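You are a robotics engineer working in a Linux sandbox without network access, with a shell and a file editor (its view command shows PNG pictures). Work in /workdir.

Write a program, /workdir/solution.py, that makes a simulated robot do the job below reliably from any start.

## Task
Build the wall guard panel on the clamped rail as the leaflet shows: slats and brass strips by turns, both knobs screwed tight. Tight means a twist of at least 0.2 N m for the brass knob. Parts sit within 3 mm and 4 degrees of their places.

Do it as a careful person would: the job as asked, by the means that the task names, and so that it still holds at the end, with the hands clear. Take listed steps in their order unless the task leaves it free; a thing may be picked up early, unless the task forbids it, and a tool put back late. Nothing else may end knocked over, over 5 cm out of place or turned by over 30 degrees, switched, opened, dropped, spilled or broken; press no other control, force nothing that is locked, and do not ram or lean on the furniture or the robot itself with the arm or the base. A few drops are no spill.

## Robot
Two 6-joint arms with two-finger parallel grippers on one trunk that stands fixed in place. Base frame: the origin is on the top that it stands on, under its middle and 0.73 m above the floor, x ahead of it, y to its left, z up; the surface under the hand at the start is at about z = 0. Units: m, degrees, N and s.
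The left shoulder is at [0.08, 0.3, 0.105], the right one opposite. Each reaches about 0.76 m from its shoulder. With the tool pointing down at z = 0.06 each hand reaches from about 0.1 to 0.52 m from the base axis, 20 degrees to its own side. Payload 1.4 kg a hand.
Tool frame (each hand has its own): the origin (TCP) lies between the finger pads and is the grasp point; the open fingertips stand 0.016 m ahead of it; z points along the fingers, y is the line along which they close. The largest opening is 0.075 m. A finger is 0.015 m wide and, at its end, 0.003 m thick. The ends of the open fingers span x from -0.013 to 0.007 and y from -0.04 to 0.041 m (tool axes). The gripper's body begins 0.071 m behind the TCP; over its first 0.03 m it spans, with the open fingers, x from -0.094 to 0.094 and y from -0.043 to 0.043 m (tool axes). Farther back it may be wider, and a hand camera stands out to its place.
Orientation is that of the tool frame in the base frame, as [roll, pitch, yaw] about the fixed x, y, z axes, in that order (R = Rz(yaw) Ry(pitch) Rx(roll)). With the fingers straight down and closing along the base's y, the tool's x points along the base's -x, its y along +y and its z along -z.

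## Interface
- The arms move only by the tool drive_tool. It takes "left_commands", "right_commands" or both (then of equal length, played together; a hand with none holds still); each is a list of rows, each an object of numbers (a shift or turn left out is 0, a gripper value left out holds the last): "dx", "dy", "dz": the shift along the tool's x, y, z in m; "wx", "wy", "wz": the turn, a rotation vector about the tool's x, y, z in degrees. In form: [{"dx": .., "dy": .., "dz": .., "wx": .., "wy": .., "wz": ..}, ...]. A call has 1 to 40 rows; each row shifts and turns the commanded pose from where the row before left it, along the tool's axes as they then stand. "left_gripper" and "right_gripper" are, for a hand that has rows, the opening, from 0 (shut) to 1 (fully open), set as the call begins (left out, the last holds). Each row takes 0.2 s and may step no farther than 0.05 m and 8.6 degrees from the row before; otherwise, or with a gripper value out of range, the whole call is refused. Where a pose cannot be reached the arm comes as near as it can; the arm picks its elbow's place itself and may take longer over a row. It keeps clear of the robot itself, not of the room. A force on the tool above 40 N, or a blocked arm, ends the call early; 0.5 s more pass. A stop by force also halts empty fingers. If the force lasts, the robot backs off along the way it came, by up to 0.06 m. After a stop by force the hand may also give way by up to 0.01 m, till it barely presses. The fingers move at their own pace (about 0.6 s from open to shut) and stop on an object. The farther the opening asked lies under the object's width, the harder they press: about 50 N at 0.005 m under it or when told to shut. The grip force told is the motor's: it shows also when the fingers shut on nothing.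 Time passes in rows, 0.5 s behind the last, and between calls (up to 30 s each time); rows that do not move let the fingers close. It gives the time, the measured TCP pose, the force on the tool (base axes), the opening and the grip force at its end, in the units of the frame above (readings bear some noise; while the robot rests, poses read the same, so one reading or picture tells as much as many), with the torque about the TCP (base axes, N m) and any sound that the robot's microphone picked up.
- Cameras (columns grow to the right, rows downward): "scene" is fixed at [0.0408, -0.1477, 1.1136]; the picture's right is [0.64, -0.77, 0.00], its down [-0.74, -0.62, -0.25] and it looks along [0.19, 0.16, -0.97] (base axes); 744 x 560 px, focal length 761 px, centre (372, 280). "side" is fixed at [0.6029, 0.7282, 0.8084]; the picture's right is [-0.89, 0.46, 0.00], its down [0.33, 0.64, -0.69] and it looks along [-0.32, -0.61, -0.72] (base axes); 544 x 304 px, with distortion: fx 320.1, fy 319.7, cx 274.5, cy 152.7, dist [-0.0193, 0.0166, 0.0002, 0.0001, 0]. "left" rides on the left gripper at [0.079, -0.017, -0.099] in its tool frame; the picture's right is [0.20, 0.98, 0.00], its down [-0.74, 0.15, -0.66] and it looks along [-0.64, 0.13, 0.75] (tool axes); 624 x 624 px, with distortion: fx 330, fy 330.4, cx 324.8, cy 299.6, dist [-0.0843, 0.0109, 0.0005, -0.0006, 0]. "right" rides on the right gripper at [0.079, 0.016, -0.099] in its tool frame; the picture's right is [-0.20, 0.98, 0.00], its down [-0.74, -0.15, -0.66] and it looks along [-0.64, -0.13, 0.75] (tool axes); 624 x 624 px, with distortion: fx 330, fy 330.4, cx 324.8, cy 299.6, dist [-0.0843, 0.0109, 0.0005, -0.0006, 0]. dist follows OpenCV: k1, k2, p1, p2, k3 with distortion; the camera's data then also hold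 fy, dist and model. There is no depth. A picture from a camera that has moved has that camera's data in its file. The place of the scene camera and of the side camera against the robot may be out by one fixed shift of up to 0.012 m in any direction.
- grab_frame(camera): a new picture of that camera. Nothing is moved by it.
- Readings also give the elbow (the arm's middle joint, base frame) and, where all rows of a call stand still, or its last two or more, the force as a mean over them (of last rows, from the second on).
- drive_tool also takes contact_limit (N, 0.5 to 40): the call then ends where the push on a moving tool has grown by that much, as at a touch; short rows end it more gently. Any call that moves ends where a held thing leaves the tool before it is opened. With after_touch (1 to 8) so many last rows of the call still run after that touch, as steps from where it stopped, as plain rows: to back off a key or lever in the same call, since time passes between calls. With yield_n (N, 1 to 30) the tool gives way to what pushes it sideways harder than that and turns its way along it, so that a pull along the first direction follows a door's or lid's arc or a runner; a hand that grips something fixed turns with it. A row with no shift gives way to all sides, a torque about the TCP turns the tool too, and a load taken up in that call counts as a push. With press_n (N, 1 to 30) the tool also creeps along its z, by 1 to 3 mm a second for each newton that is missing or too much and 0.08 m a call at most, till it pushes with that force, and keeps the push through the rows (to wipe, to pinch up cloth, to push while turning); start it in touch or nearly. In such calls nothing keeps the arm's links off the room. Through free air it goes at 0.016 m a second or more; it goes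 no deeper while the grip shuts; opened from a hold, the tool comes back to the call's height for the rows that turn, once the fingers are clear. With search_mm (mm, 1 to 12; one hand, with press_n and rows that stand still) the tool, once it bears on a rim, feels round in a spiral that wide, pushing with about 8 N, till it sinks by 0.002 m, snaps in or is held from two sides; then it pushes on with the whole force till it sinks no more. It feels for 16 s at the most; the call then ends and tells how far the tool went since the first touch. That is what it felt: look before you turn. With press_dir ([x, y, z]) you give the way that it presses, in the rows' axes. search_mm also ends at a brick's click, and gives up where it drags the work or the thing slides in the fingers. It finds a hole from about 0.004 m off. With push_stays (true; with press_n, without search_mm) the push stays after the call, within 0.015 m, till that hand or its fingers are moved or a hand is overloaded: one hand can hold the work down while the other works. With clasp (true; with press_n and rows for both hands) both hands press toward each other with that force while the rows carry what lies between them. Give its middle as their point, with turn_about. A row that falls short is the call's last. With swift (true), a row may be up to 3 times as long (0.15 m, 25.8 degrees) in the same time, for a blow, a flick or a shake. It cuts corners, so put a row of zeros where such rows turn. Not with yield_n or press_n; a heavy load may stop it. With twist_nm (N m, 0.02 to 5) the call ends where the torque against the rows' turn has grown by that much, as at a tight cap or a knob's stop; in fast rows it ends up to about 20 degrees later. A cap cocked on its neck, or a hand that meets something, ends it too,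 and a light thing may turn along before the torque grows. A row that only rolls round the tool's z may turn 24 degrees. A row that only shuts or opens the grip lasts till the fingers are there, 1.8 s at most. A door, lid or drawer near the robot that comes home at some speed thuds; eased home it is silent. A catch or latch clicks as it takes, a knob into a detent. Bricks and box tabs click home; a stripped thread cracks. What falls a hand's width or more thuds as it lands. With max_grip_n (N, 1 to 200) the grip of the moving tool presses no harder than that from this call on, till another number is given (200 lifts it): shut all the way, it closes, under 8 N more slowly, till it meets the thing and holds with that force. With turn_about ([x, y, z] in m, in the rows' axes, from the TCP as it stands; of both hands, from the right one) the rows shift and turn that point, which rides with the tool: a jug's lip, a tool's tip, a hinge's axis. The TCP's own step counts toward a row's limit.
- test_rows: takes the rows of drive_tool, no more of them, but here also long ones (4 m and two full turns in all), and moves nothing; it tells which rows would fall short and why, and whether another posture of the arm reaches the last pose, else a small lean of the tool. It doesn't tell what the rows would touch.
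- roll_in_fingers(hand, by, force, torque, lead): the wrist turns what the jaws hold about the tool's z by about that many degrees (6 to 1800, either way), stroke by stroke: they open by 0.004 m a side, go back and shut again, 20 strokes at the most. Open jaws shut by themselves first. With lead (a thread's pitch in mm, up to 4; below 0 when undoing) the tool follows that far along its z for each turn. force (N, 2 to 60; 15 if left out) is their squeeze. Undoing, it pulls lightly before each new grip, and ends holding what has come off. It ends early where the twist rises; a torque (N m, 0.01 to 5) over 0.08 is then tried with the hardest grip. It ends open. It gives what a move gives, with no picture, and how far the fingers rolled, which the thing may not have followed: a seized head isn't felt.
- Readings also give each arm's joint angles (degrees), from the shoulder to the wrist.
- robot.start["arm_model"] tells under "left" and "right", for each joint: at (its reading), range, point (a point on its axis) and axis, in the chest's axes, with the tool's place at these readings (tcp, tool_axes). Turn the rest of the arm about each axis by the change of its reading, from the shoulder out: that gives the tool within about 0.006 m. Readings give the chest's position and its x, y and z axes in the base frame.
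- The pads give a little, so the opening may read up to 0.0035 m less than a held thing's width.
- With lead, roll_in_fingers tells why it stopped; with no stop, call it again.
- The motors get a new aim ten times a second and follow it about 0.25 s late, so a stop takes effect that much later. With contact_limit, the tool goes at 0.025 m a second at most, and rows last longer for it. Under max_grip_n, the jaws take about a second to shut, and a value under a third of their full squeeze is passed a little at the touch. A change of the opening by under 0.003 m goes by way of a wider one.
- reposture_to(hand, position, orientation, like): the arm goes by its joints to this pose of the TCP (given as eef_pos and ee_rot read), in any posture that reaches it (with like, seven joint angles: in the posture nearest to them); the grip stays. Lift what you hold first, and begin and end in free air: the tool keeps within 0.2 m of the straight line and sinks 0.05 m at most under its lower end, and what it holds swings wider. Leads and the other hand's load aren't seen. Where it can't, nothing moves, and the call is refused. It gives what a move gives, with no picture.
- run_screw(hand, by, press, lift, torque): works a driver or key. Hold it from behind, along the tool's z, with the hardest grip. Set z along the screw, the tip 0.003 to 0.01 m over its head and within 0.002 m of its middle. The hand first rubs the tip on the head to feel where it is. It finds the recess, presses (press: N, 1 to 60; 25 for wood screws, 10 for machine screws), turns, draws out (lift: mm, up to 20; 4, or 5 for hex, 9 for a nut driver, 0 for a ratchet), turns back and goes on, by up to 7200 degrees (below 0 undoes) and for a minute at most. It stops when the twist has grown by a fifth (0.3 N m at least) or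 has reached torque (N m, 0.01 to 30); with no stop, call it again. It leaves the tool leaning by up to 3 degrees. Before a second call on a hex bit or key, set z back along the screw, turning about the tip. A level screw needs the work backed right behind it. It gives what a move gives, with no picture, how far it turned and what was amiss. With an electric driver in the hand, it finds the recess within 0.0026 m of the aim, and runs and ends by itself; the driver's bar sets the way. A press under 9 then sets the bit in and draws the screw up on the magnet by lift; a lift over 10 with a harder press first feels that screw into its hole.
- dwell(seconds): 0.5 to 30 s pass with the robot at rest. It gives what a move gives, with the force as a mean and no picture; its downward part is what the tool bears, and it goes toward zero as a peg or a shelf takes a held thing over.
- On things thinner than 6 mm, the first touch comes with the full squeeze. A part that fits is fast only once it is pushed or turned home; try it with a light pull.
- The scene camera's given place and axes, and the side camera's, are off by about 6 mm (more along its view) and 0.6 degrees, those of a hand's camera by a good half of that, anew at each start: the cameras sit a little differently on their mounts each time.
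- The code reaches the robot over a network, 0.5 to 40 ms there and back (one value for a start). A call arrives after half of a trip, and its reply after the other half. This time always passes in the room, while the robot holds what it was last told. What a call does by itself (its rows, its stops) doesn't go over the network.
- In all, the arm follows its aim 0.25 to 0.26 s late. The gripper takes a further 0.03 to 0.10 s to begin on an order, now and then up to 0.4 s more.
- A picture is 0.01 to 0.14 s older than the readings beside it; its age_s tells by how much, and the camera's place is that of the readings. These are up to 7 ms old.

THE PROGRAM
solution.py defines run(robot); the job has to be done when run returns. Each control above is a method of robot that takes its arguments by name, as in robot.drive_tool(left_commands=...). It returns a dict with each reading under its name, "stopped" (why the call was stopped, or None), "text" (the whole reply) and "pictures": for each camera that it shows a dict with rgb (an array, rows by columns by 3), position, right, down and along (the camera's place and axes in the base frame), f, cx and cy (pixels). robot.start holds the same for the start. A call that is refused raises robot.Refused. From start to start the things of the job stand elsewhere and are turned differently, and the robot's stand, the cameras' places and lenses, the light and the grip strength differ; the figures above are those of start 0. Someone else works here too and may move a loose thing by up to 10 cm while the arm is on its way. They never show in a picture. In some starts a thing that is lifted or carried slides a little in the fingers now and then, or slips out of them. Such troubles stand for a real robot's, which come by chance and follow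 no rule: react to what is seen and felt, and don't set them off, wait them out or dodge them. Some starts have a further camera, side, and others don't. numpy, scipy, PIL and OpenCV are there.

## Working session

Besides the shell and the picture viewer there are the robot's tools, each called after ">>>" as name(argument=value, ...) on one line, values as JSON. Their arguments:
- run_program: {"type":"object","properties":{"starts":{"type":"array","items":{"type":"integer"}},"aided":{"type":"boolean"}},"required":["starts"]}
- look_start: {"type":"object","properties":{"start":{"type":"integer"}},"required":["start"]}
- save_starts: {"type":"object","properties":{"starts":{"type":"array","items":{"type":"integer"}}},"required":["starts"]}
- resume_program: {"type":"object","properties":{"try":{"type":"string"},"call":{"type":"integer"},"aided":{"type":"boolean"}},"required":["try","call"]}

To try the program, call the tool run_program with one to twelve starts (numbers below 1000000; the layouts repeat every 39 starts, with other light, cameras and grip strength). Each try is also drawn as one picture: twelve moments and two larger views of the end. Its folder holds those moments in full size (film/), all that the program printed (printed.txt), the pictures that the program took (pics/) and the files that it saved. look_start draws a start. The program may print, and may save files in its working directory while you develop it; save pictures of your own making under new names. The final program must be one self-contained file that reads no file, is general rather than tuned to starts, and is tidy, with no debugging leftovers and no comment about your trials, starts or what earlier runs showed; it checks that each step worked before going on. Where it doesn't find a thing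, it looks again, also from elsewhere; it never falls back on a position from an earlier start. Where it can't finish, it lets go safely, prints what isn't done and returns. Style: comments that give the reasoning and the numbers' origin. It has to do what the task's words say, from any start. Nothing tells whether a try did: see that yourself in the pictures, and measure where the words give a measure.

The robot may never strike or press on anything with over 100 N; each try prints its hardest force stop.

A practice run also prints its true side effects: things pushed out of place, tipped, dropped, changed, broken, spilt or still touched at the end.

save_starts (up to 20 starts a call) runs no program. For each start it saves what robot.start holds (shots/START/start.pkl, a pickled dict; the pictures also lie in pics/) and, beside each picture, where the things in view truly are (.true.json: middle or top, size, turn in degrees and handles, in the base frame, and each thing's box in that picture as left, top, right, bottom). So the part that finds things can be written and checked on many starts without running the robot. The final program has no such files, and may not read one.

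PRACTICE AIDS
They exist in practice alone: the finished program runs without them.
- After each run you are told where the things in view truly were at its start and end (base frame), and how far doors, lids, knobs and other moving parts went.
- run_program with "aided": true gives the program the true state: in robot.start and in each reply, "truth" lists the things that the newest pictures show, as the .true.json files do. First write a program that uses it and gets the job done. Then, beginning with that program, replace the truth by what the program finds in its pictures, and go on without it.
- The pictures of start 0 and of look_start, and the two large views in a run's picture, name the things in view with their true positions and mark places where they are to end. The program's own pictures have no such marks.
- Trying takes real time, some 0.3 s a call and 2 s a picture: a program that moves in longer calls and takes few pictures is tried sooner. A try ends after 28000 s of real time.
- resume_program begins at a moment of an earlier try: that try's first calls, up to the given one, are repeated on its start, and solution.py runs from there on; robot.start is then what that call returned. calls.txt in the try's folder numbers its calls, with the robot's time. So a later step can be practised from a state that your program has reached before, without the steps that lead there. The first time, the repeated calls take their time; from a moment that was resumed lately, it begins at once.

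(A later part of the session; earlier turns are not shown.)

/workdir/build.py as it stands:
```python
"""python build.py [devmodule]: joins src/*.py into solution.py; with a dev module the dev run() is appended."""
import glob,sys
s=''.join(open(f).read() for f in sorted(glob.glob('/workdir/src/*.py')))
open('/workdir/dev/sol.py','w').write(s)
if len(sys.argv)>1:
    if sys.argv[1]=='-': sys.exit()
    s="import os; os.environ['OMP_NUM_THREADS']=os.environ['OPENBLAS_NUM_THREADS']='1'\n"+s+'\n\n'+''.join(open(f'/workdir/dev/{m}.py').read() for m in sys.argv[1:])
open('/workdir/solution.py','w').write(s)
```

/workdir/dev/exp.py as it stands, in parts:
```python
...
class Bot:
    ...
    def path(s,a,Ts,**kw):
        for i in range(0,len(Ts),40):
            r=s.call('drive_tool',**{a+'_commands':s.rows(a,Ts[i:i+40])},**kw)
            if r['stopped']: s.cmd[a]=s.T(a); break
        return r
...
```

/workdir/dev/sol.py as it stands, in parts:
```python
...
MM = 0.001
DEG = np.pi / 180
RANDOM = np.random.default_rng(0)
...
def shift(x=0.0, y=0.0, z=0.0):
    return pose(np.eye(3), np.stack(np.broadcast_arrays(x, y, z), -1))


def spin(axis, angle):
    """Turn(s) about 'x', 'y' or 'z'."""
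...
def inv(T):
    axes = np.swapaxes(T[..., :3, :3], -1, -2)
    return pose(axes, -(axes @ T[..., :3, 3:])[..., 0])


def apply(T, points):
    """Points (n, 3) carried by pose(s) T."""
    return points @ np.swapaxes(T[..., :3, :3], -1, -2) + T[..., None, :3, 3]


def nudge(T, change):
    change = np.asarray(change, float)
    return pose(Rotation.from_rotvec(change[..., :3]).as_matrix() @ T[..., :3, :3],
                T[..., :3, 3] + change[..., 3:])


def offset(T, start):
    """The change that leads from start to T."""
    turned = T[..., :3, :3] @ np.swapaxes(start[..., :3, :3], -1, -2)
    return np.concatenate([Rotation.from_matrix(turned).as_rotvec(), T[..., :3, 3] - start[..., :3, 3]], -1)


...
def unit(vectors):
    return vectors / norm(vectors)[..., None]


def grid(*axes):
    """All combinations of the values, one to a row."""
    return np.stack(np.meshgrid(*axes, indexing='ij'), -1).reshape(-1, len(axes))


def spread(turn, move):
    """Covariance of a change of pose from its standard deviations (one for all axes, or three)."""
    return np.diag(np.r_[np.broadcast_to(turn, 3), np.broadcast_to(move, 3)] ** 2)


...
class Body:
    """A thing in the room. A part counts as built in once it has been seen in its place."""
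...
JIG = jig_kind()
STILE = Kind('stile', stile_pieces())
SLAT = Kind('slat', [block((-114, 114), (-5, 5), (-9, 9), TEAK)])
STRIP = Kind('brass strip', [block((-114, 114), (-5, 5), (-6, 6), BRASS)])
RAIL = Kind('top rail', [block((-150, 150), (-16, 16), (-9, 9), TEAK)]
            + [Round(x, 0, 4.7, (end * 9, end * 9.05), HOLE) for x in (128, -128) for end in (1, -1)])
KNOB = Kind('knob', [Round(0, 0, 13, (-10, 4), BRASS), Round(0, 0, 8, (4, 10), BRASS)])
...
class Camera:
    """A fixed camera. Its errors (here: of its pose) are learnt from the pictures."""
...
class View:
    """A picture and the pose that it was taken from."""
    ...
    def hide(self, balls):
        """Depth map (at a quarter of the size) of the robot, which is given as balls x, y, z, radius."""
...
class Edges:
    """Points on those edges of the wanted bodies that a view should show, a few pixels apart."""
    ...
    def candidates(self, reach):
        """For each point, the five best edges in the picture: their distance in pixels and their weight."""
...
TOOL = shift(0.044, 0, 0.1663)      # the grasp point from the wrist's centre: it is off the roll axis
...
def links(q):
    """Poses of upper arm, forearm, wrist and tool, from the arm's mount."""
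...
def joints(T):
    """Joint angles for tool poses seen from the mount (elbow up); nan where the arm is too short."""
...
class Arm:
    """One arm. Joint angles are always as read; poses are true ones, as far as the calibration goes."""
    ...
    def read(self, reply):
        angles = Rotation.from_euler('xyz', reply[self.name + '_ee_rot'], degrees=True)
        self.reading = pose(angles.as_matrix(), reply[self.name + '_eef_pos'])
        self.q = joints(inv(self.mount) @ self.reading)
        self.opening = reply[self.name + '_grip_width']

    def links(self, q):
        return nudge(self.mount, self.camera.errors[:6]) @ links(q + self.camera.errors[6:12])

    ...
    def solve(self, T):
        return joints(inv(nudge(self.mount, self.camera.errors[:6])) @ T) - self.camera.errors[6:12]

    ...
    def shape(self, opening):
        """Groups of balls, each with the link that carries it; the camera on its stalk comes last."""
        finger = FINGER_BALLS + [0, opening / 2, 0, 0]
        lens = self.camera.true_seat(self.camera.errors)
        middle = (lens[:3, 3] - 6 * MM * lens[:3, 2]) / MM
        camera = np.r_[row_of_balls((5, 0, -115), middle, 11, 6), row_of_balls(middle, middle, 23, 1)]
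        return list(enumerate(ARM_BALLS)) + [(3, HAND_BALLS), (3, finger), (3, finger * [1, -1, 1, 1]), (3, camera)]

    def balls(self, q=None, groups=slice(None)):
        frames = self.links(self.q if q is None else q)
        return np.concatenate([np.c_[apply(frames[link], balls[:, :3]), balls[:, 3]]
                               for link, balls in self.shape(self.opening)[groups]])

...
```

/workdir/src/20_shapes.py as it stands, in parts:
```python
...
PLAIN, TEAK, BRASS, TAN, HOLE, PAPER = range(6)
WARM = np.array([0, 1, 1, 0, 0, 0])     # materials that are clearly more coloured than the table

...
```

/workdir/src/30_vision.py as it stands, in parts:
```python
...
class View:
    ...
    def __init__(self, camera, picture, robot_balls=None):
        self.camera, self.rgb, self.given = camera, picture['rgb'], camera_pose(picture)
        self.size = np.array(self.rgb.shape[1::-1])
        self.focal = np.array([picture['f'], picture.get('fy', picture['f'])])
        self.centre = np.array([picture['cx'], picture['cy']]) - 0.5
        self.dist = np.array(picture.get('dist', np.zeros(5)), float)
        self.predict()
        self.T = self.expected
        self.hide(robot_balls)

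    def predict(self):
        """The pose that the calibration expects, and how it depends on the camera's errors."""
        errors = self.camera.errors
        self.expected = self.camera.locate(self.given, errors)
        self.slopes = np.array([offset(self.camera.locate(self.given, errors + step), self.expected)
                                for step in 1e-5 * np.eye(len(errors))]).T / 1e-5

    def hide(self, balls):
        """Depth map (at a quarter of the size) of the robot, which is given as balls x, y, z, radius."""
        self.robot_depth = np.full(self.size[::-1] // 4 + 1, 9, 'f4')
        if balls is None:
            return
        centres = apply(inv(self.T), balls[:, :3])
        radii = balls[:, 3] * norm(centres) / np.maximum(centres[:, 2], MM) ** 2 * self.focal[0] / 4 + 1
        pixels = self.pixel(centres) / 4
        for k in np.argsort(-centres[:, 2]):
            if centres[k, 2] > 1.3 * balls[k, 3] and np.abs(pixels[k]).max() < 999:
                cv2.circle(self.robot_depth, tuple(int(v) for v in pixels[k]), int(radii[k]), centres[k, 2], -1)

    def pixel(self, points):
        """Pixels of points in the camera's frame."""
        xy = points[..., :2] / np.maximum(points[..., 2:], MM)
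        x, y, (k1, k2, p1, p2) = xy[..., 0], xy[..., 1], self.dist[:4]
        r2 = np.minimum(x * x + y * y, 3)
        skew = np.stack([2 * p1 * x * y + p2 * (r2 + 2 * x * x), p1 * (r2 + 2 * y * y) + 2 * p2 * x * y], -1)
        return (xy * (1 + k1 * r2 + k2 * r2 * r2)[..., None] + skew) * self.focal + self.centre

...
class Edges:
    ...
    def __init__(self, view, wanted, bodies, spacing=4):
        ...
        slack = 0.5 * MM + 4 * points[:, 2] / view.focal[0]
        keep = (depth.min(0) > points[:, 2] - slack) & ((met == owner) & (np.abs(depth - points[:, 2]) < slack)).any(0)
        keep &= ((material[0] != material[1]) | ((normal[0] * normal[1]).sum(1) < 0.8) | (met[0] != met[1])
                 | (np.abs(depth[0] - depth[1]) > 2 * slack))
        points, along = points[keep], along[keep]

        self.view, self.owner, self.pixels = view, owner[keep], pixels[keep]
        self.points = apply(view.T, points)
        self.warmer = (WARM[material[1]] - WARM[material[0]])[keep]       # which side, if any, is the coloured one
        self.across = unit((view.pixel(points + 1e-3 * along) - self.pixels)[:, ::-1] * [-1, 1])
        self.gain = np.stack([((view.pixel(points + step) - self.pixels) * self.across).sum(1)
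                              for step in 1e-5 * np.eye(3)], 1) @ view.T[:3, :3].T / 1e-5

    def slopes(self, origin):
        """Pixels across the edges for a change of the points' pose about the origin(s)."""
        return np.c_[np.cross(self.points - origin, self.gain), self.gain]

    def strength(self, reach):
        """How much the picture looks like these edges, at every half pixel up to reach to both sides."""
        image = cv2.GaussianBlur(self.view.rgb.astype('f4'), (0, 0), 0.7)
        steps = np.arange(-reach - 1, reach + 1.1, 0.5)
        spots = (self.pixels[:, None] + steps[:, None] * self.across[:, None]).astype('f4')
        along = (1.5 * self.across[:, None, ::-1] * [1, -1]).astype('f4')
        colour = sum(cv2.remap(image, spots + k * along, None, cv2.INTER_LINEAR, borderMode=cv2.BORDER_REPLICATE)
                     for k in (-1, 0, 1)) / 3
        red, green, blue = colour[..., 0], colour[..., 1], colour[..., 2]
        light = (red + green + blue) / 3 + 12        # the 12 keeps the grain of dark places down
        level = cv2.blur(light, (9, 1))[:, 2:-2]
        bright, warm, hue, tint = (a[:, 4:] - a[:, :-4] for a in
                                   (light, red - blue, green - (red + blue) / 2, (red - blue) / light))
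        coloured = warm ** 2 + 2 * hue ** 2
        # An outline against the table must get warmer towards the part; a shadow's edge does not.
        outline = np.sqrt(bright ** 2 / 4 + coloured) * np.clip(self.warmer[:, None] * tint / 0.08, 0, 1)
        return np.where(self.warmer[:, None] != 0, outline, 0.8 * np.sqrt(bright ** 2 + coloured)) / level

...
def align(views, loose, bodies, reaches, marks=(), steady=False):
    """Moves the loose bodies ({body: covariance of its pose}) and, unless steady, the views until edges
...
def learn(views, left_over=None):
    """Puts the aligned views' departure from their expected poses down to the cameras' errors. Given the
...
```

```bash
cd /workdir; head -16 runs/007_start25/printed.txt | cut -c1-150; cat > dev/lab.py <<'E'
import os; os.environ['OMP_NUM_THREADS']=os.environ['OPENBLAS_NUM_THREADS']='1'
import sys; sys.path.insert(0,'/workdir/dev')
from sol import *
import sol,pickle,glob,json,time
cv2.setNumThreads(1)
np.set_printoptions(precision=2,suppress=True,linewidth=200)
FX={int(k):v for k,v in json.load(open('/workdir/dev/fx.json')).items()}
def load(run):
    run=glob.glob('/workdir/runs/'+run)[0]
    log=pickle.load(open(run+'/log.pkl','rb')); fs=sorted(glob.glob(run+'/pics/*.png'),key=lambda f:int(os.path.basename(f).split('_')[0]))
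    for c,p in log[0][2]['pictures'].items(): p['file']=run+f'/pics/000_{c}.png'
    fs=[f for f in fs if '/000_' not in f]
    for n,kw,r in log[1:]:
        for c,p in r.get('pictures',{}).items(): p['file']=fs.pop(0); assert c in p['file']
    return log
def rgb(p): p=dict(p); p['rgb']=np.ascontiguousarray(cv2.imread(p['file'])[...,::-1]); return p
def truth(start):
    T={}
    for f in sorted(glob.glob(f'/workdir/shots/{start%39}/pics/*.true.json')):
        for t in json.load(open(f))['things']: T[(t['name'],tuple(t['centre']))]=t
    return list(T.values())
KINDS={'grooved stile':STILE,'teak slat':SLAT,'brass strip':STRIP,'top rail':RAIL,'brass knob':KNOB}
def tbodies(start):
    return [Body(KINDS[t['name']],shift(*t['centre'])@spin('z',t['yaw']*DEG)@spin('x',t['tilt']*DEG if t['tilt']==90 else 0)) for t in truth(start) if t['name'] in KINDS and (t['tilt']<30 or t['tilt']==90)]
def show(v,bodies=(),balls=None,k=1.5,world=None):
    im=cv2.resize((255*(v.rgb[...,::-1]/255.)**0.65).astype('u1'),None,fx=k,fy=k,interpolation=cv2.INTER_CUBIC)
    if len(bodies):
        e=Edges(v,list(bodies),world or list(bodies)); pl,w=e.candidates(3); ok=(w*np.exp(-.5*pl**2)).max(1)>.1
        for p,o in zip(e.pixels,ok): cv2.circle(im,tuple(int(a) for a in((p+.5)*k-.5)*8),8,(0,255,0) if o else (255,0,255),-1,cv2.LINE_AA,3)
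    if balls is not None:
        m=cv2.resize((v.robot_depth<9).astype('u1'),None,fx=4*k,fy=4*k,interpolation=cv2.INTER_NEAREST)
        cv2.drawContours(im,cv2.findContours(m,cv2.RETR_LIST,cv2.CHAIN_APPROX_NONE)[0],-1,(0,255,255),1)
    return im
def sheet(ims,cols,f='/workdir/tmp/a.png'):
    h=max(i.shape[0] for i in ims);w=max(i.shape[1] for i in ims); ims=[np.pad(i,((0,h-i.shape[0]),(0,w-i.shape[1]),(0,0))) for i in ims]
    ims+=[0*ims[0]]*(-len(ims)%cols); cv2.imwrite(f,np.vstack([np.hstack(ims[i:i+cols]) for i in range(0,len(ims),cols)]))
def survey_views(run):
    log=load(run)
    class R: start=log[0][2]
    arms={n:Arm(R,n) for n in('left','right')}; cams={n:a.camera for n,a in arms.items()}
    for c,p in R.start['pictures'].items(): cams.setdefault(c,Camera(c,p))
    V=[]
    for n,kw,r in log[1:]:
        if 'time' in r:
            for a in arms.values(): a.read(r)
        for c,p in r.get('pictures',{}).items():
            v=View(cams[c],rgb(p)); v.state={n:(a.q,a.opening) for n,a in arms.items()}; V.append(v)
    def rehide():
        for v in V:
            for n,a in arms.items(): a.q,a.opening=v.state[n]
            v.hide(np.concatenate([a.balls(groups=slice(3,6) if n==v.camera.name else slice(None)) for n,a in arms.items()]))
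    rehide()
    return arms,V,rehide
E
python - <<'E'
import sys; sys.path.insert(0,'/workdir/dev')
from lab import *
arms,V,rehide=survey_views('007_start33')
jig=Body(JIG,shift(*FX[33],0))
sheet([show(v,[jig],1,k=.6) for v in V[2:13]]+[show(V[0],[jig],1,k=.5)],4)
E
```

```text
74.0 1.023299235
0 [0, 0, 20] dq [ 0.    2.7  -8.1   5.41  0.    0.  ] q-aim [-0.03 -0.6   0.91 -0.71 -0.05 -0.35] err [-0.57 -0.04 -0.29]
0 [0, 0, -10] dq [ 0.   -1.43  4.19 -2.76  0.    0.  ] q-aim [-0.04 -0.05  0.44 -0.09  0.01 -0.28] err [-0.67 -0.14 -1.99]
0 [0, 0, -10] dq [ 0.   -1.27  3.91 -2.64  0.    0.  ] q-aim [-0.07 -0.19  0.51 -0.12 -0.01 -0.3 ] err [-1.17 -0.04 -1.59]
0 [1, 0, 0] dq [ 0.1   0.19 -0.19  0.    0.06  0.08] q-aim [-0.03 -0.41  0.67 -0.07 -0.05 -0.35] err [-1.97  0.76 -1.39]
0 [1, 0, 0] dq [ 0.1   0.19 -0.19  0.    0.06  0.08] q-aim [-0.   -0.57  0.96 -0.39 -0.03 -0.33] err [-1.67  0.76 -1.49]
0 [1, 0, 0] dq [ 0.1   0.19 -0.19  0.    0.06  0.08] q-aim [-0.16 -0.68  1.07 -0.48 -0.12 -0.46] err [-2.17  0.16 -1.29]
0 [-1, 0, 0] dq [-0.1  -0.19  0.19 -0.   -0.06 -0.08] q-aim [-0.06 -0.5   0.88 -0.48 -0.06 -0.37] err [-1.17  0.16 -1.29]
0 [-1, 0, 0] dq [-0.1  -0.19  0.19 -0.   -0.06 -0.08] q-aim [-0.12 -0.25  0.61 -0.45 -0.04 -0.35] err [-0.47 -0.74 -1.19]
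0 [0, 1, 0] dq [ 0.17 -0.11  0.11  0.    0.1   0.14] q-aim [-0.11 -0.26  0.72 -0.37 -0.09 -0.42] err [-0.87 -0.34 -1.99]
0 [0, 1, 0] dq [ 0.18 -0.11  0.11  0.    0.1   0.14] q-aim [-0.22 -0.14  0.61 -0.37 -0.15 -0.51] err [-0.67 -1.04 -1.99]
0 [0, -2, 0] dq [-0.35  0.22 -0.22 -0.   -0.2  -0.29] q-aim [-0.01 -0.31  0.78 -0.37  0.02 -0.25] err [-0.87  0.16 -1.99]
0 [0, 0, 1] dq [ 0.    0.12 -0.38  0.26  0.    0.  ] q-aim [-0.02 -0.47  0.98 -0.71  0.02 -0.26] err [-0.47 -0.14 -1.59]
0 [0, 0, -2] dq [ 0.   -0.24  0.76 -0.52  0.    0.  ] q-aim [ 0.01 -0.2   0.43 -0.32  0.03 -0.24] err [-0.17 -0.14 -0.69]
0 [0, 0, 0] dq [0. 0. 0. 0. 0. 0.] q-aim [ 0.01 -0.2   0.43 -0.32  0.03 -0.24] err [-0.17 -0.14 -0.69]
dwell [ 0.01 -0.2   0.43 -0.32  0.03 -0.24]
```

View /workdir/tmp/a.png

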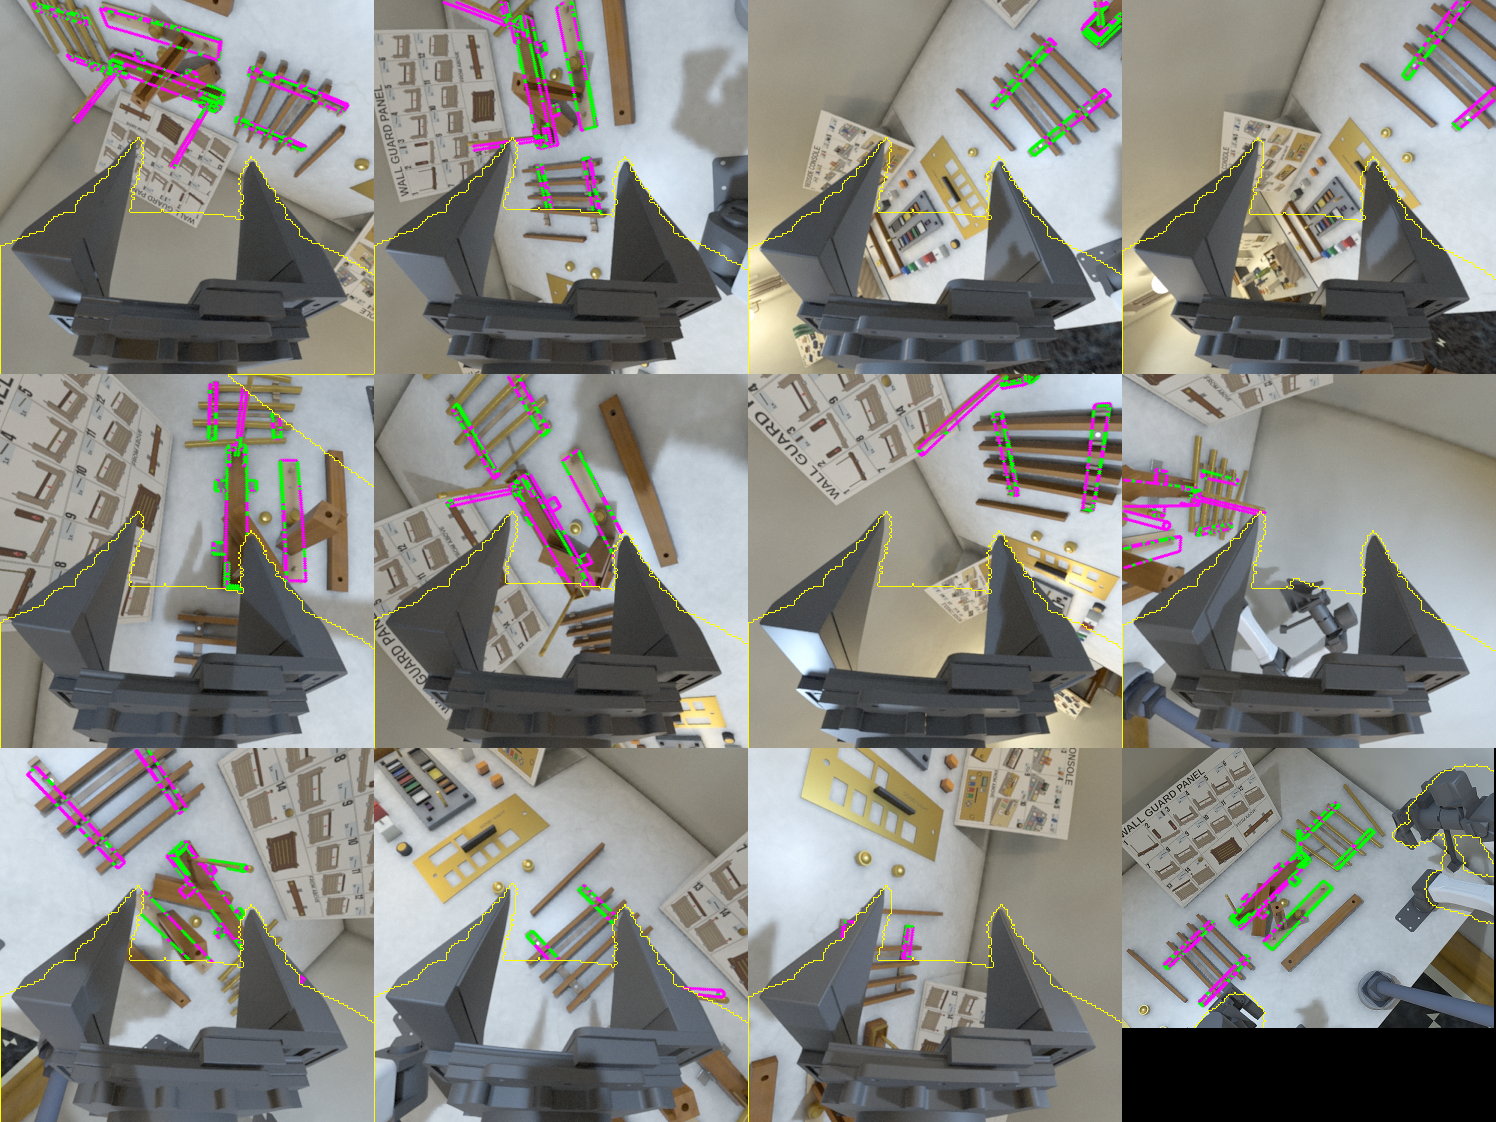

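```bash
cd /workdir; python - <<'E'
s=open('src/30_vision.py').read()
a=s.index("        centres = apply(inv(self.T), balls[:, :3])"); b=s.index("    def pixel(self, points):")
s=s[:a]+'''        centres = apply(inv(self.T), balls[:, :3])
        first = unit(np.cross(centres, [0.3, 1, 0]))
        second = unit(np.cross(centres, first))
        angles = np.linspace(0, 2 * np.pi, 10, endpoint=False)[:, None, None]
        rims = centres + (balls[:, 3:] + MM) * 1.05 * (np.cos(angles) * first + np.sin(angles) * second)
        outlines = np.clip(self.pixel(rims) / 4, -999, 999).astype(np.int32)
        for k in np.argsort(-centres[:, 2]):
            if centres[k, 2] > 0.02:
                cv2.fillConvexPoly(self.robot_depth, outlines[:, k], centres[k, 2])

'''+s[b:]
s=s.replace('''        self.predict()
        self.T = self.expected
        self.hide(robot_balls)
''','''        self.predict()
        self.T = self.expected
        self.hide(robot_balls)
''')
s=s.replace('''    def strength(self, reach):''','''    def likeness(self, moves, blur):
        """For each of many rigid moves of the points: how well the outlines then follow the change of colour."""
        colour = cv2.resize(self.view.rgb, None, fx=0.5, fy=0.5, interpolation=cv2.INTER_AREA).astype('f4')
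        tint = cv2.GaussianBlur((colour[..., 0] - colour[..., 2]) / (colour.mean(2) + 12), (0, 0), blur / 2)
        rise = np.dstack([cv2.Sobel(tint, -1, 1, 0), cv2.Sobel(tint, -1, 0, 1)]) * blur / 4
        used = self.warmer != 0
        if not used.any():
            return np.zeros(len(moves))
        spots = self.view.pixel(apply(inv(self.view.T) @ moves, self.points[used])) / 2 - 0.25
        rise = cv2.remap(rise, np.clip(spots, -9, 9999).astype('f4'), None, cv2.INTER_LINEAR)
        return np.tanh((rise * self.across[used]).sum(-1) * np.sign(self.warmer[used]) * 3).sum(1)

    def strength(self, reach):''')
s=s.replace("        self.warmer = (WARM[material[1]] - WARM[material[0]])[keep]       # which side, if any, is the coloured one\n",
"        self.warmer = np.sign(WARMTH[material[1]] - WARMTH[material[0]])[keep]    # the more coloured side\n")
s=s.replace("np.sign(self.warmer[used])","self.warmer[used]")
s+='''

def climb(score, doubt, blurs, count=600):
    """Cross-entropy search for the best scoring change, starting from draws with the given covariance."""
    best = np.zeros(len(doubt))
    for blur in blurs:
        draws = RANDOM.multivariate_normal(best, doubt, count, method='cholesky')
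        elite = draws[np.argsort(-score(draws, blur))[:count // 12]]
        best, doubt = elite.mean(0), 0.8 * np.cov(elite.T) + 0.3 * doubt
    return best


def find_jig(views):
    """Tries the clamped rail all over the part of the table that both arms reach."""
    jig = Body(JIG, shift(0.38, -0.04))
    edges = [Edges(view, [jig], [jig], spacing=8) for view in views]
    places = grid(np.arange(0.25, 0.52, 0.006), np.arange(-0.26, 0.22, 0.006), np.array([-4, 0, 4]) * DEG)
    poses = shift(places[:, 0], places[:, 1]) @ spin('z', places[:, 2])
    scores = np.concatenate([sum(e.likeness(some @ inv(jig.T), 3) for e in edges) for some in np.array_split(poses, 10)])
    jig.T = poses[scores.argmax()]
    return jig


def aim_roughly(views, jig):
    """Brings the views of one uncalibrated camera near enough to their true poses for align to take over.
    All of them share the same few errors, so a chance match in one of them does not win."""
    edges = [Edges(view, [jig], [jig], spacing=10) for view in views]
    doubt = views[0].camera.doubt.copy()
    doubt[3:5, 3:5] += np.eye(2) * (10 * MM) ** 2        # the rail's place is as yet only roughly known

    def score(errors, blur):
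        return sum(e.likeness(e.view.T @ inv(nudge(e.view.expected, errors @ e.view.slopes.T)), blur) for e in edges)

    errors = climb(score, doubt, np.geomspace(9, 2.5, 12))
    for view in views:
        view.T = nudge(view.expected, view.slopes @ errors)
'''
open('src/30_vision.py','w').write(s)
s=open('src/20_shapes.py').read()
s=s.replace("WARM = np.array([0, 1, 1, 0, 0, 0])     # materials that are clearly more coloured than the table","WARMTH = np.array([0, 2, 2, 1, 2, 0])       # how far each is from the table's grey towards orange")
open('src/20_shapes.py','w').write(s)
E
python build.py -; cat > tmp/c1.py <<'E'
import sys; sys.path.insert(0,'/workdir/dev')
from lab import *
out={}
for s in map(int,sys.argv[1:]):
    arms,V,rehide=survey_views(f'007_start{s}'); V=V[:24]
    t0=time.process_time()
    jig=find_jig([v for v in V if v.camera.name in('scene','side')]); j0=jig.T[:2,3]-FX[s]
    t1=time.process_time()
    for c in {v.camera for v in V}: aim_roughly([v for v in V if v.camera is c],jig)
    t2=time.process_time()
    T0=[v.T for v in V]
    for reaches in((10,6),(5,3)):
        C=align(V,{jig:spread([1e-5,1e-5,3*DEG],[.02,.02,1e-5])},[jig],reaches); learn(V); rehide()
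    t3=time.process_time()
    fr=[]
    for v in V:
        e=Edges(v,[jig],[jig]); pl,w=e.candidates(3); ok=((w*np.exp(-.5*pl**2)).max(1)>.1)[e.warmer!=0]; fr.append(int(ok.mean()*100) if len(ok)>30 else -1)
    print(s,j0/MM,(jig.T[:2,3]-FX[s])/MM,np.diff([t0,t1,t2,t3]),fr)
    print('   ',[(a.camera.errors[6:12]/DEG,a.camera.errors[15:]/MM) for a in arms.values()])
    pickle.dump(([v.T for v in V],jig.T,{v.camera.name:v.camera.errors for v in V}),open(f'/workdir/tmp/cal{s}.pkl','wb'))
sheet([show(v,[jig],1,k=.6) for v in V[2:13]]+[show(V[0],[jig],1,k=.5)],4)
E
python tmp/c1.py 25 3 4 7 17 19 > tmp/o1 & python tmp/c1.py 20 21 24 36 38 33; wait; cat tmp/o1
```

```text
Traceback (most recent call last):
  File "/workdir/tmp/c1.py", line 5, in <module>
    arms,V,rehide=survey_views(f'007_start{s}'); V=V[:24]
                  ~~~~~~~~~~~~^^^^^^^^^^^^^^^^^
  File "/workdir/dev/lab.py", line 52, in survey_views
    rehide()
    ~~~~~~^^
  File "/workdir/dev/lab.py", line 51, in rehide
    v.hide(np.concatenate([a.balls(groups=slice(3,6) if n==v.camera.name else slice(None)) for n,a in arms.items()]))
    ~~~~~~^^^^^^^^^^^^^^^^^^^^^^^^^^^^^^^^^^^^^^^^^^^^^^^^^^^^^^^^^^^^^^^^^^^^^^^^^^^^^^^^^^^^^^^^^^^^^^^^^^^^^^^^^^^
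  File "/workdir/dev/sol.py", line 280, in hide
    cv2.fillConvexPoly(self.robot_depth, outlines[:, k], centres[k, 2])
    ~~~~~~~~~~~~~~~~~~^^^^^^^^^^^^^^^^^^^^^^^^^^^^^^^^^^^^^^^^^^^^^^^^^
cv2.error: OpenCV(4.12.0) /io/opencv/modules/imgproc/src/drawing.cpp:2404: error: (-215:Assertion failed) points.checkVector(2, CV_32S) >= 0 in function 'fillConvexPoly'

Traceback (most recent call last):
  File "/workdir/tmp/c1.py", line 5, in <module>
    arms,V,rehide=survey_views(f'007_start{s}'); V=V[:24]
                  ~~~~~~~~~~~~^^^^^^^^^^^^^^^^^
  File "/workdir/dev/lab.py", line 52, in survey_views
    rehide()
    ~~~~~~^^
  File "/workdir/dev/lab.py", line 51, in rehide
    v.hide(np.concatenate([a.balls(groups=slice(3,6) if n==v.camera.name else slice(None)) for n,a in arms.items()]))
    ~~~~~~^^^^^^^^^^^^^^^^^^^^^^^^^^^^^^^^^^^^^^^^^^^^^^^^^^^^^^^^^^^^^^^^^^^^^^^^^^^^^^^^^^^^^^^^^^^^^^^^^^^^^^^^^^^
  File "/workdir/dev/sol.py", line 280, in hide
    cv2.fillConvexPoly(self.robot_depth, outlines[:, k], centres[k, 2])
    ~~~~~~~~~~~~~~~~~~^^^^^^^^^^^^^^^^^^^^^^^^^^^^^^^^^^^^^^^^^^^^^^^^^
cv2.error: OpenCV(4.12.0) /io/opencv/modules/imgproc/src/drawing.cpp:2404: error: (-215:Assertion failed) points.checkVector(2, CV_32S) >= 0 in function 'fillConvexPoly'
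```

View /workdir/tmp/a.png

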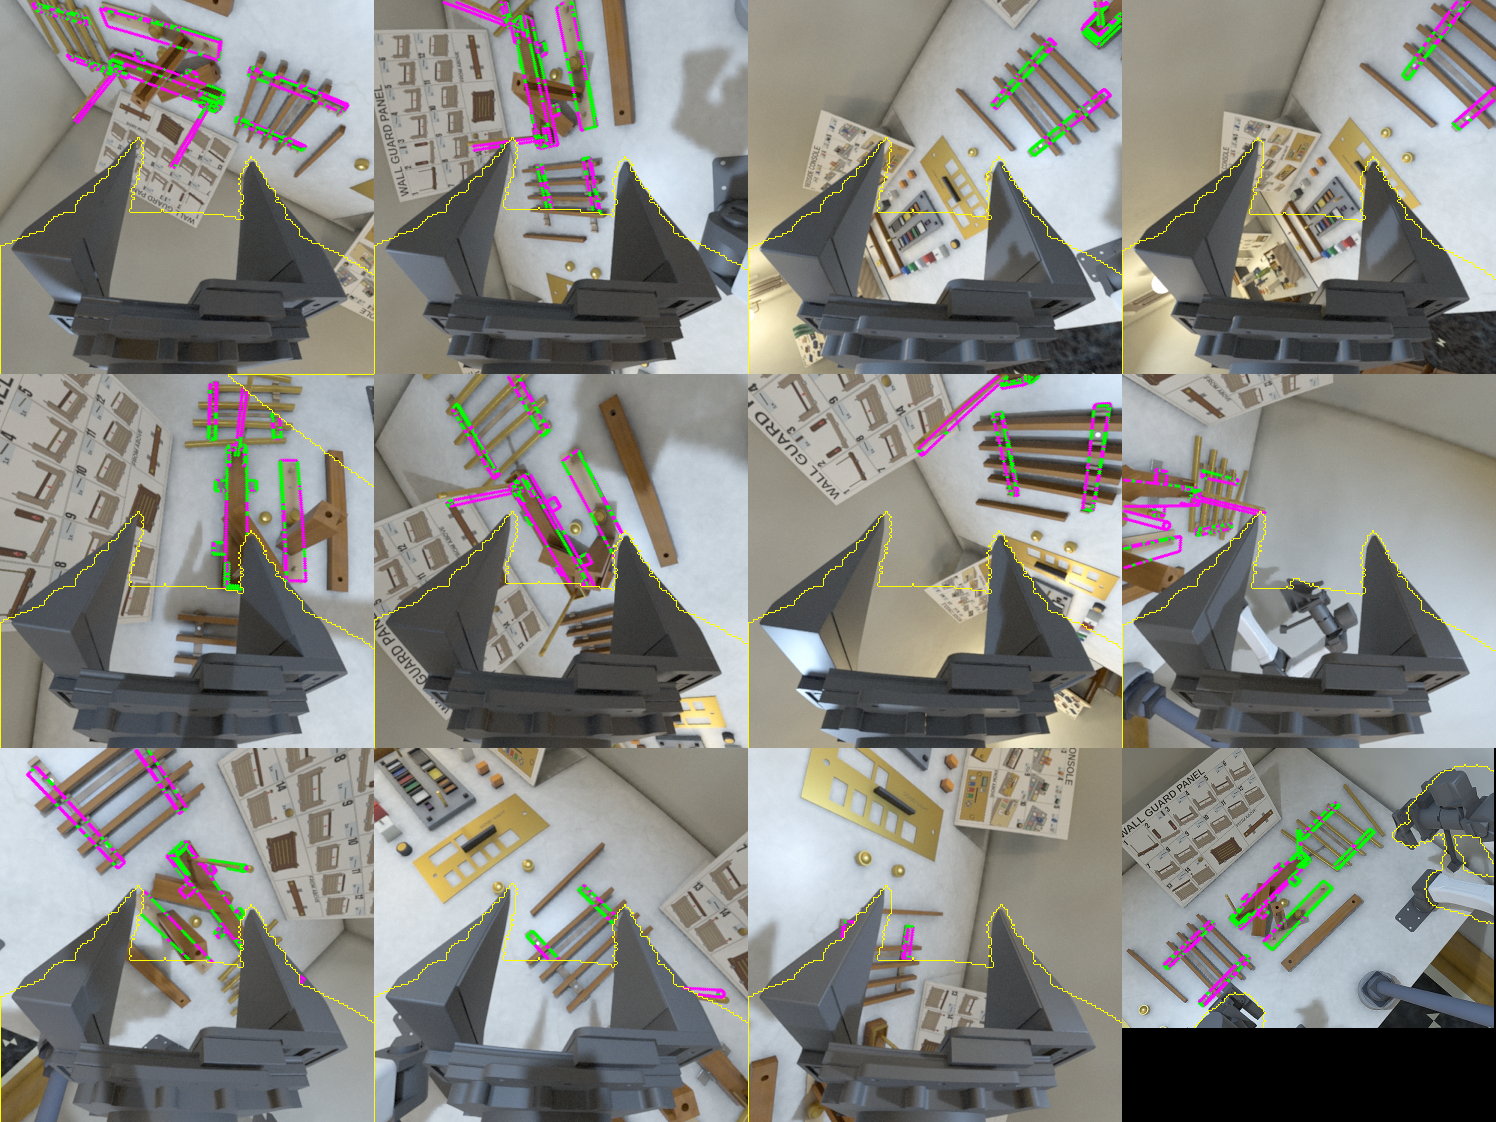

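```bash
cd /workdir; sed -i 's/outlines\[:, k\], centres/outlines[:, k].copy(), centres/' src/30_vision.py; python build.py -; python tmp/c1.py 25 3 4 7 17 19 > tmp/o1 & python tmp/c1.py 20 21 24 36 38 33; wait; cat tmp/o1
```

```text
20 [  1. -17.] [ 2.76 -0.5 ] [0.79 5.1  1.39] [75, 75, 67, 82, 82, -1, -1, 86, 49, 74, 75, 49, 63, 84, 78, 89, 85, 70, 79, 79, 70, 83, 78, 87]
    [(array([ 0.25,  0.38, -0.07,  0.44,  0.62, -0.21]), array([-3.1 ,  4.78,  3.55])), (array([-0.14,  1.01, -0.7 , -0.91, -1.87, -0.36]), array([-1.96,  3.19, -1.51]))]
21 [11. -7.] [ 8.1  -1.04] [0.47 4.81 1.64] [91, 95, 81, 84, 75, 75, -1, 76, 78, 74, 76, 72, 85, 69, 87, 78, 79, 69, 79, 80, 81, 81, 76, 78]
    [(array([-0.28,  1.73, -0.79, -3.3 , -2.27, -0.37]), array([ 3.59, -0.08, -4.51])), (array([-0.28,  0.53, -0.26, -0.39, -2.19,  3.  ]), array([ 0.24, -1.02, -1.93]))]
24 [-3. -1.] [-7.36 -1.51] [0.57 4.29 1.76] [89, 95, 82, 93, 84, 80, -1, 79, 78, 61, 82, 82, 83, -1, 92, 73, 81, 79, 84, 69, 63, 79, 77, 66]
    [(array([-0.2 ,  1.76, -0.64,  0.88, -1.47, -2.75]), array([-0.92,  0.55,  2.48])), (array([ 0.16,  0.51, -0.21,  2.42,  1.33, -1.11]), array([-2.97, -0.2 ,  4.21]))]
36 [ 7. -7.] [ 1.24 -2.27] [0.53 4.41 1.85] [88, 94, 84, 87, 81, 77, -1, 79, 75, 73, 79, 78, 83, 78, 89, 71, 81, 69, 85, 78, 83, 75, 76, 80]
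    [(array([ 0.24,  0.63, -0.55,  1.93,  2.06, -2.14]), array([-6.84, -3.88,  3.06])), (array([ 0.26,  1.61, -1.46, -1.43,  2.25,  0.07]), array([-4.27,  4.87,  6.31]))]
38 [11. -5.] [-9.84 -6.13] [0.75 4.52 1.81] [95, 92, 83, 90, 87, 81, -1, 80, 81, 81, 85, 76, 84, -1, 88, 78, 73, 78, 82, 73, 76, 82, 73, 76]
    [(array([ 0.2 ,  1.34, -0.62,  1.32,  3.4 ,  2.87]), array([ 0.51, -0.37, -1.8 ])), (array([-0.25,  1.26, -1.17,  6.15,  0.35, -1.03]), array([ 1.38, -1.66, -5.  ]))]
33 [5. 1.] [-7.3  -1.52] [0.72 4.22 1.56] [85, 86, 76, 83, 78, 79, -1, 77, 71, 82, 72, 70, 87, -1, 79, 83, 80, 67, 77, 81, 66, 77, 68, 91]
    [(array([-0.01,  0.74, -0.86,  0.86,  0.96, -2.04]), array([-5.07,  1.29,  5.27])), (array([-0.  ,  1.12, -0.9 ,  3.9 ,  1.33,  0.24]), array([-1.25, -1.38,  4.6 ]))]
25 [-7. 11.] [-7.79 -1.55] [0.89 5.74 1.84] [93, 86, 86, 93, 86, 87, -1, 87, 86, 87, 85, 71, 94, -1, 93, 82, 83, 78, 87, 82, 84, 86, 79, 83]
    [(array([-0.  ,  0.89, -0.54,  1.63,  0.57, -2.31]), array([-1.9 , -3.13, -1.75])), (array([ 0.22,  0.56, -0.44,  1.23,  2.06, -2.46]), array([ 2.49,  3.73, -1.34]))]
3 [-1.  1.] [-8.69  0.18] [0.89 4.9  1.69] [89, 92, 79, 83, 86, 78, -1, 85, 75, 75, 86, 74, 87, -1, 89, 87, 79, 72, 82, 83, 70, 82, 69, 84]
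    [(array([ 0.17,  1.83, -0.86,  3.2 ,  1.37, -0.22]), array([0.61, 3.09, 2.78])), (array([ 0.21,  0.67, -0.89,  1.96,  1.67,  1.56]), array([ 2.8 ,  0.46, -0.53]))]
4 [11.  1.] [ 2.6 -0.4] [0.72 4.33 1.73] [87, 91, 85, 91, 86, 80, -1, 85, 81, 79, 82, 73, 85, 78, 90, 80, 74, 80, 84, 77, 84, 79, 67, 73]
    [(array([ 0.09,  1.4 , -0.53,  1.15,  0.76, -6.12]), array([-2.02, -2.93,  2.17])), (array([ 0.15,  1.77, -0.36, -1.97,  1.  ,  2.99]), array([-3.09, -2.04, -0.32]))]
7 [11.  7.] [-15.69  -0.46] [0.74 4.11 1.36] [89, 89, 80, 90, 85, 83, -1, 84, 77, 83, 86, 82, 87, -1, 75, 84, 79, 52, 81, 80, 72, 75, 78, 67]
    [(array([-0.12,  1.34, -0.75,  2.04, -0.06,  2.74]), array([-2.06,  0.68,  1.52])), (array([-0.14,  0.31,  0.75,  9.44, -1.7 , -1.8 ]), array([ 0.16, -3.67, -2.61]))]
17 [11.  3.] [5.86 1.04] [0.81 5.54 2.07] [92, 95, 83, 93, 83, 88, -1, 88, 64, 79, 87, 79, 85, 86, 88, 87, 77, 77, 74, 82, 76, 83, 73, 82]
    [(array([-0.05,  1.89, -0.65, -0.43, -1.1 ,  0.01]), array([ 5.66,  2.09, -6.21])), (array([ 0.12,  1.2 , -0.94, -1.87,  0.93,  0.53]), array([-4.23, -0.16,  0.78]))]
19 [ 3. 15.] [-5.32  1.54] [0.68 4.1  1.69] [88, 96, 83, 92, 85, 88, -1, 87, 57, 67, 79, 87, 81, -1, 90, 85, 79, 78, 82, 81, 62, 79, 84, 83]
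    [(array([-0.21,  2.  , -0.82, -0.57, -1.5 ,  2.44]), array([-1.44, -1.04, -3.18])), (array([-0.26,  0.98, -0.83,  3.95, -0.94, -0.75]), array([ 0.4 , -2.06, -6.38]))]
```

```bash
cd /workdir; cat > tmp/c2.py <<'E'
import sys; sys.path.insert(0,'/workdir/dev')
from lab import *
for s in map(int,sys.argv[1:]):
    arms,V,rehide=survey_views(f'007_start{s}'); V=V[:24]
    Ts,J,err=pickle.load(open(f'/workdir/tmp/cal{s}.pkl','rb')); jig=Body(JIG,shift(*FX[s],0))
    for v,T in zip(V,Ts): v.T=jig.T@inv(J)@T; v.camera.scatter=spread(1*DEG,.01)
    rehide(); B=tbodies(s)
    for it in range(2):
        C=align(V,{b:spread([.005,.005,.01] if abs(b.T[2,3]-.013)>.0015 or b.kind is STRIP else .1,[5e-4,5e-4,2e-4]) for b in B},B+[jig],(5,3),marks=[jig])
    pickle.dump([(v.camera.name,v.given,v.T,C[6*k:6*k+6,6*k:6*k+6]) for k,v in enumerate(V)]+[{n:(a.mount,a.camera.seat) for n,a in arms.items()}],open(f'/workdir/tmp/pose{s}.pkl','wb'))
    if s==25: sheet([show(v,B+[jig],1,k=.75) for v in V[2:13]]+[show(V[0],[jig],1,k=.6)],4)
E
python tmp/c2.py 25 3 4 7 17 19 & python tmp/c2.py 20 21 24 36 38 33; wait
cat > tmp/c3.py <<'E'
import sys; sys.path.insert(0,'/workdir/dev')
from lab import *
def torques(q):
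    F=links(q); o=[F[0][:3,3],F[1][:3,3],F[2][:3,3]]; W=(F[3]@inv(TOOL))
    ms=[(F[0]@[0,0,.132,1])[:3],(F[1]@[-.054,0,.12,1])[:3],(F[2]@[-.05,0,.06,1])[:3],(W@[0,0,0,1])[:3],(W@[0.005,0,.07,1])[:3]]; mm=[1.47,.98,.47,.4,.7]
    ax=[F[0][:3,1]]*3+[F[2][:3,0],W[:3,2]]; o+= [W[:3,3]]*2
    return np.r_[0,[sum(ax[j]@np.cross(m-o[j],[0,0,-9.81*w]) for m,w in list(zip(ms,mm))[j:]) for j in range(5)]]
D=[]
for s in(25,3,4,7,17,19,20,21,24,36,38,33):
    L=pickle.load(open(f'/workdir/tmp/pose{s}.pkl','rb'))
    for n,(mount,seat) in L[-1].items():
        D.append((s,n,mount,seat,[(joints(inv(mount)@g@inv(seat)),T,C) for c,g,T,C in L[:-1] if c==n]))
def fit(sd,feat,verbose=False,sc=spread(.1*DEG,.6*MM)):
    tot=0;X=[];R=[]
    for s,n,mount,seat,obs in D:
        x=np.zeros(len(sd)); ph=[feat(q) for q,_,_ in obs]
        def f(x,q,p): return nudge(mount,x[:6])@links(q+x[6:12]+p@x[18:])[3]@nudge(seat,x[12:18])
        for it in range(2):
            J=[];r=[]
            for (q,T,C),p in zip(obs,ph):
                P=f(x,q,p); r.append(offset(T,P)); J.append(np.array([offset(f(x+e,q,p),P) for e in np.eye(len(x))*1e-5]).T/1e-5)
            J=np.concatenate(J);r=np.concatenate(r)+J@x; N=linalg.block_diag(*[C+sc for _,_,C in obs]); S=N+(J*sd**2)@J.T
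            x=sd**2*(J.T@np.linalg.solve(S,r))
        tot+=r@np.linalg.solve(S,r)+np.linalg.slogdet(S)[1]; X.append(x); R.append((r-J@x).reshape(-1,6))
    X=np.array(X);R=np.concatenate(R); u=np.r_[[DEG]*3,[MM]*3,[DEG]*9,[MM]*3,[DEG]*(len(sd)-18)]
    print('nll',round(tot),'res',np.median(np.abs(R),0)/u[:6]); print('  mean',X.mean(0)/u); print('  sd  ',X.std(0)/u)
base=np.r_[[.8*DEG]*3,[8*MM]*3,[.7*DEG]*3,[3*DEG]*3,[.4*DEG]*3,[4*MM]*3]
fit(base,lambda q:np.zeros((6,0)))
fit(np.r_[base,[.3*DEG]*6],lambda q:np.diag(torques(q)))
fit(np.r_[base,[1*DEG]*6],lambda q:np.diag(q-[0,0,1.5,1,0,0]))
fit(np.r_[base,[.3*DEG]*6],lambda q:np.diag(np.tanh(torques(q)/.03)))
E
python tmp/c3.py
```

```text
nll -14938 res [0.14 0.16 0.13 1.06 0.79 0.6 ]
  mean [ 0.1  -0.59  0.07  3.32  0.51 -3.36  0.05  0.82 -0.77  1.49  0.28 -0.31  0.03 -0.1  -0.01 -1.04  0.12 -0.15]
  sd   [ 0.23  0.44  0.25 10.6   2.68  2.23  0.19  0.41  0.35  2.62  1.57  2.2   0.22  0.18  0.06  2.83  2.34  3.45]
nll -15713 res [0.09 0.12 0.1  0.72 0.71 0.75]
  mean [ 0.06 -0.58  0.01  4.04  0.19 -1.07  0.01  0.05 -0.08  1.    0.13 -0.35  0.03 -0.04 -0.01 -1.01  0.06  0.19  0.    0.09  0.04  0.13  0.36  0.02]
  sd   [ 0.27  0.44  0.25 10.57  2.23  2.36  0.19  0.41  0.2   2.66  1.59  2.18  0.21  0.17  0.06  2.86  2.35  3.48  0.    0.03  0.05  0.12  0.21  0.04]
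nll -15485 res [0.09 0.11 0.09 0.71 0.72 0.65]
  mean [ 0.03 -0.57 -0.04  4.15  0.28 -1.79 -0.03  0.53 -0.07  1.36  0.07 -0.37  0.05 -0.05 -0.01 -1.    0.17  0.21 -0.02  0.68 -0.12 -0.29 -0.18  0.  ]
  sd   [ 0.23  0.48  0.25 10.51  2.26  2.82  0.19  0.34  0.4   2.67  1.58  2.19  0.22  0.18  0.06  2.86  2.35  3.54  0.14  0.31  0.18  0.22  0.11  0.04]
nll -16048 res [0.09 0.09 0.09 0.68 0.7  0.52]
  mean [ 0.11 -0.56  0.04  4.08  0.47 -1.31  0.03  0.14 -0.08  1.2   0.24 -0.33  0.03 -0.02 -0.01 -1.16  0.12  0.24  0.    0.38 -0.02  0.01  0.12  0.05]
  sd   [ 0.22  0.44  0.26 10.61  2.51  2.45  0.2   0.39  0.28  2.62  1.58  2.22  0.23  0.17  0.06  2.85  2.33  3.5   0.    0.08  0.05  0.03  0.05  0.09]
```

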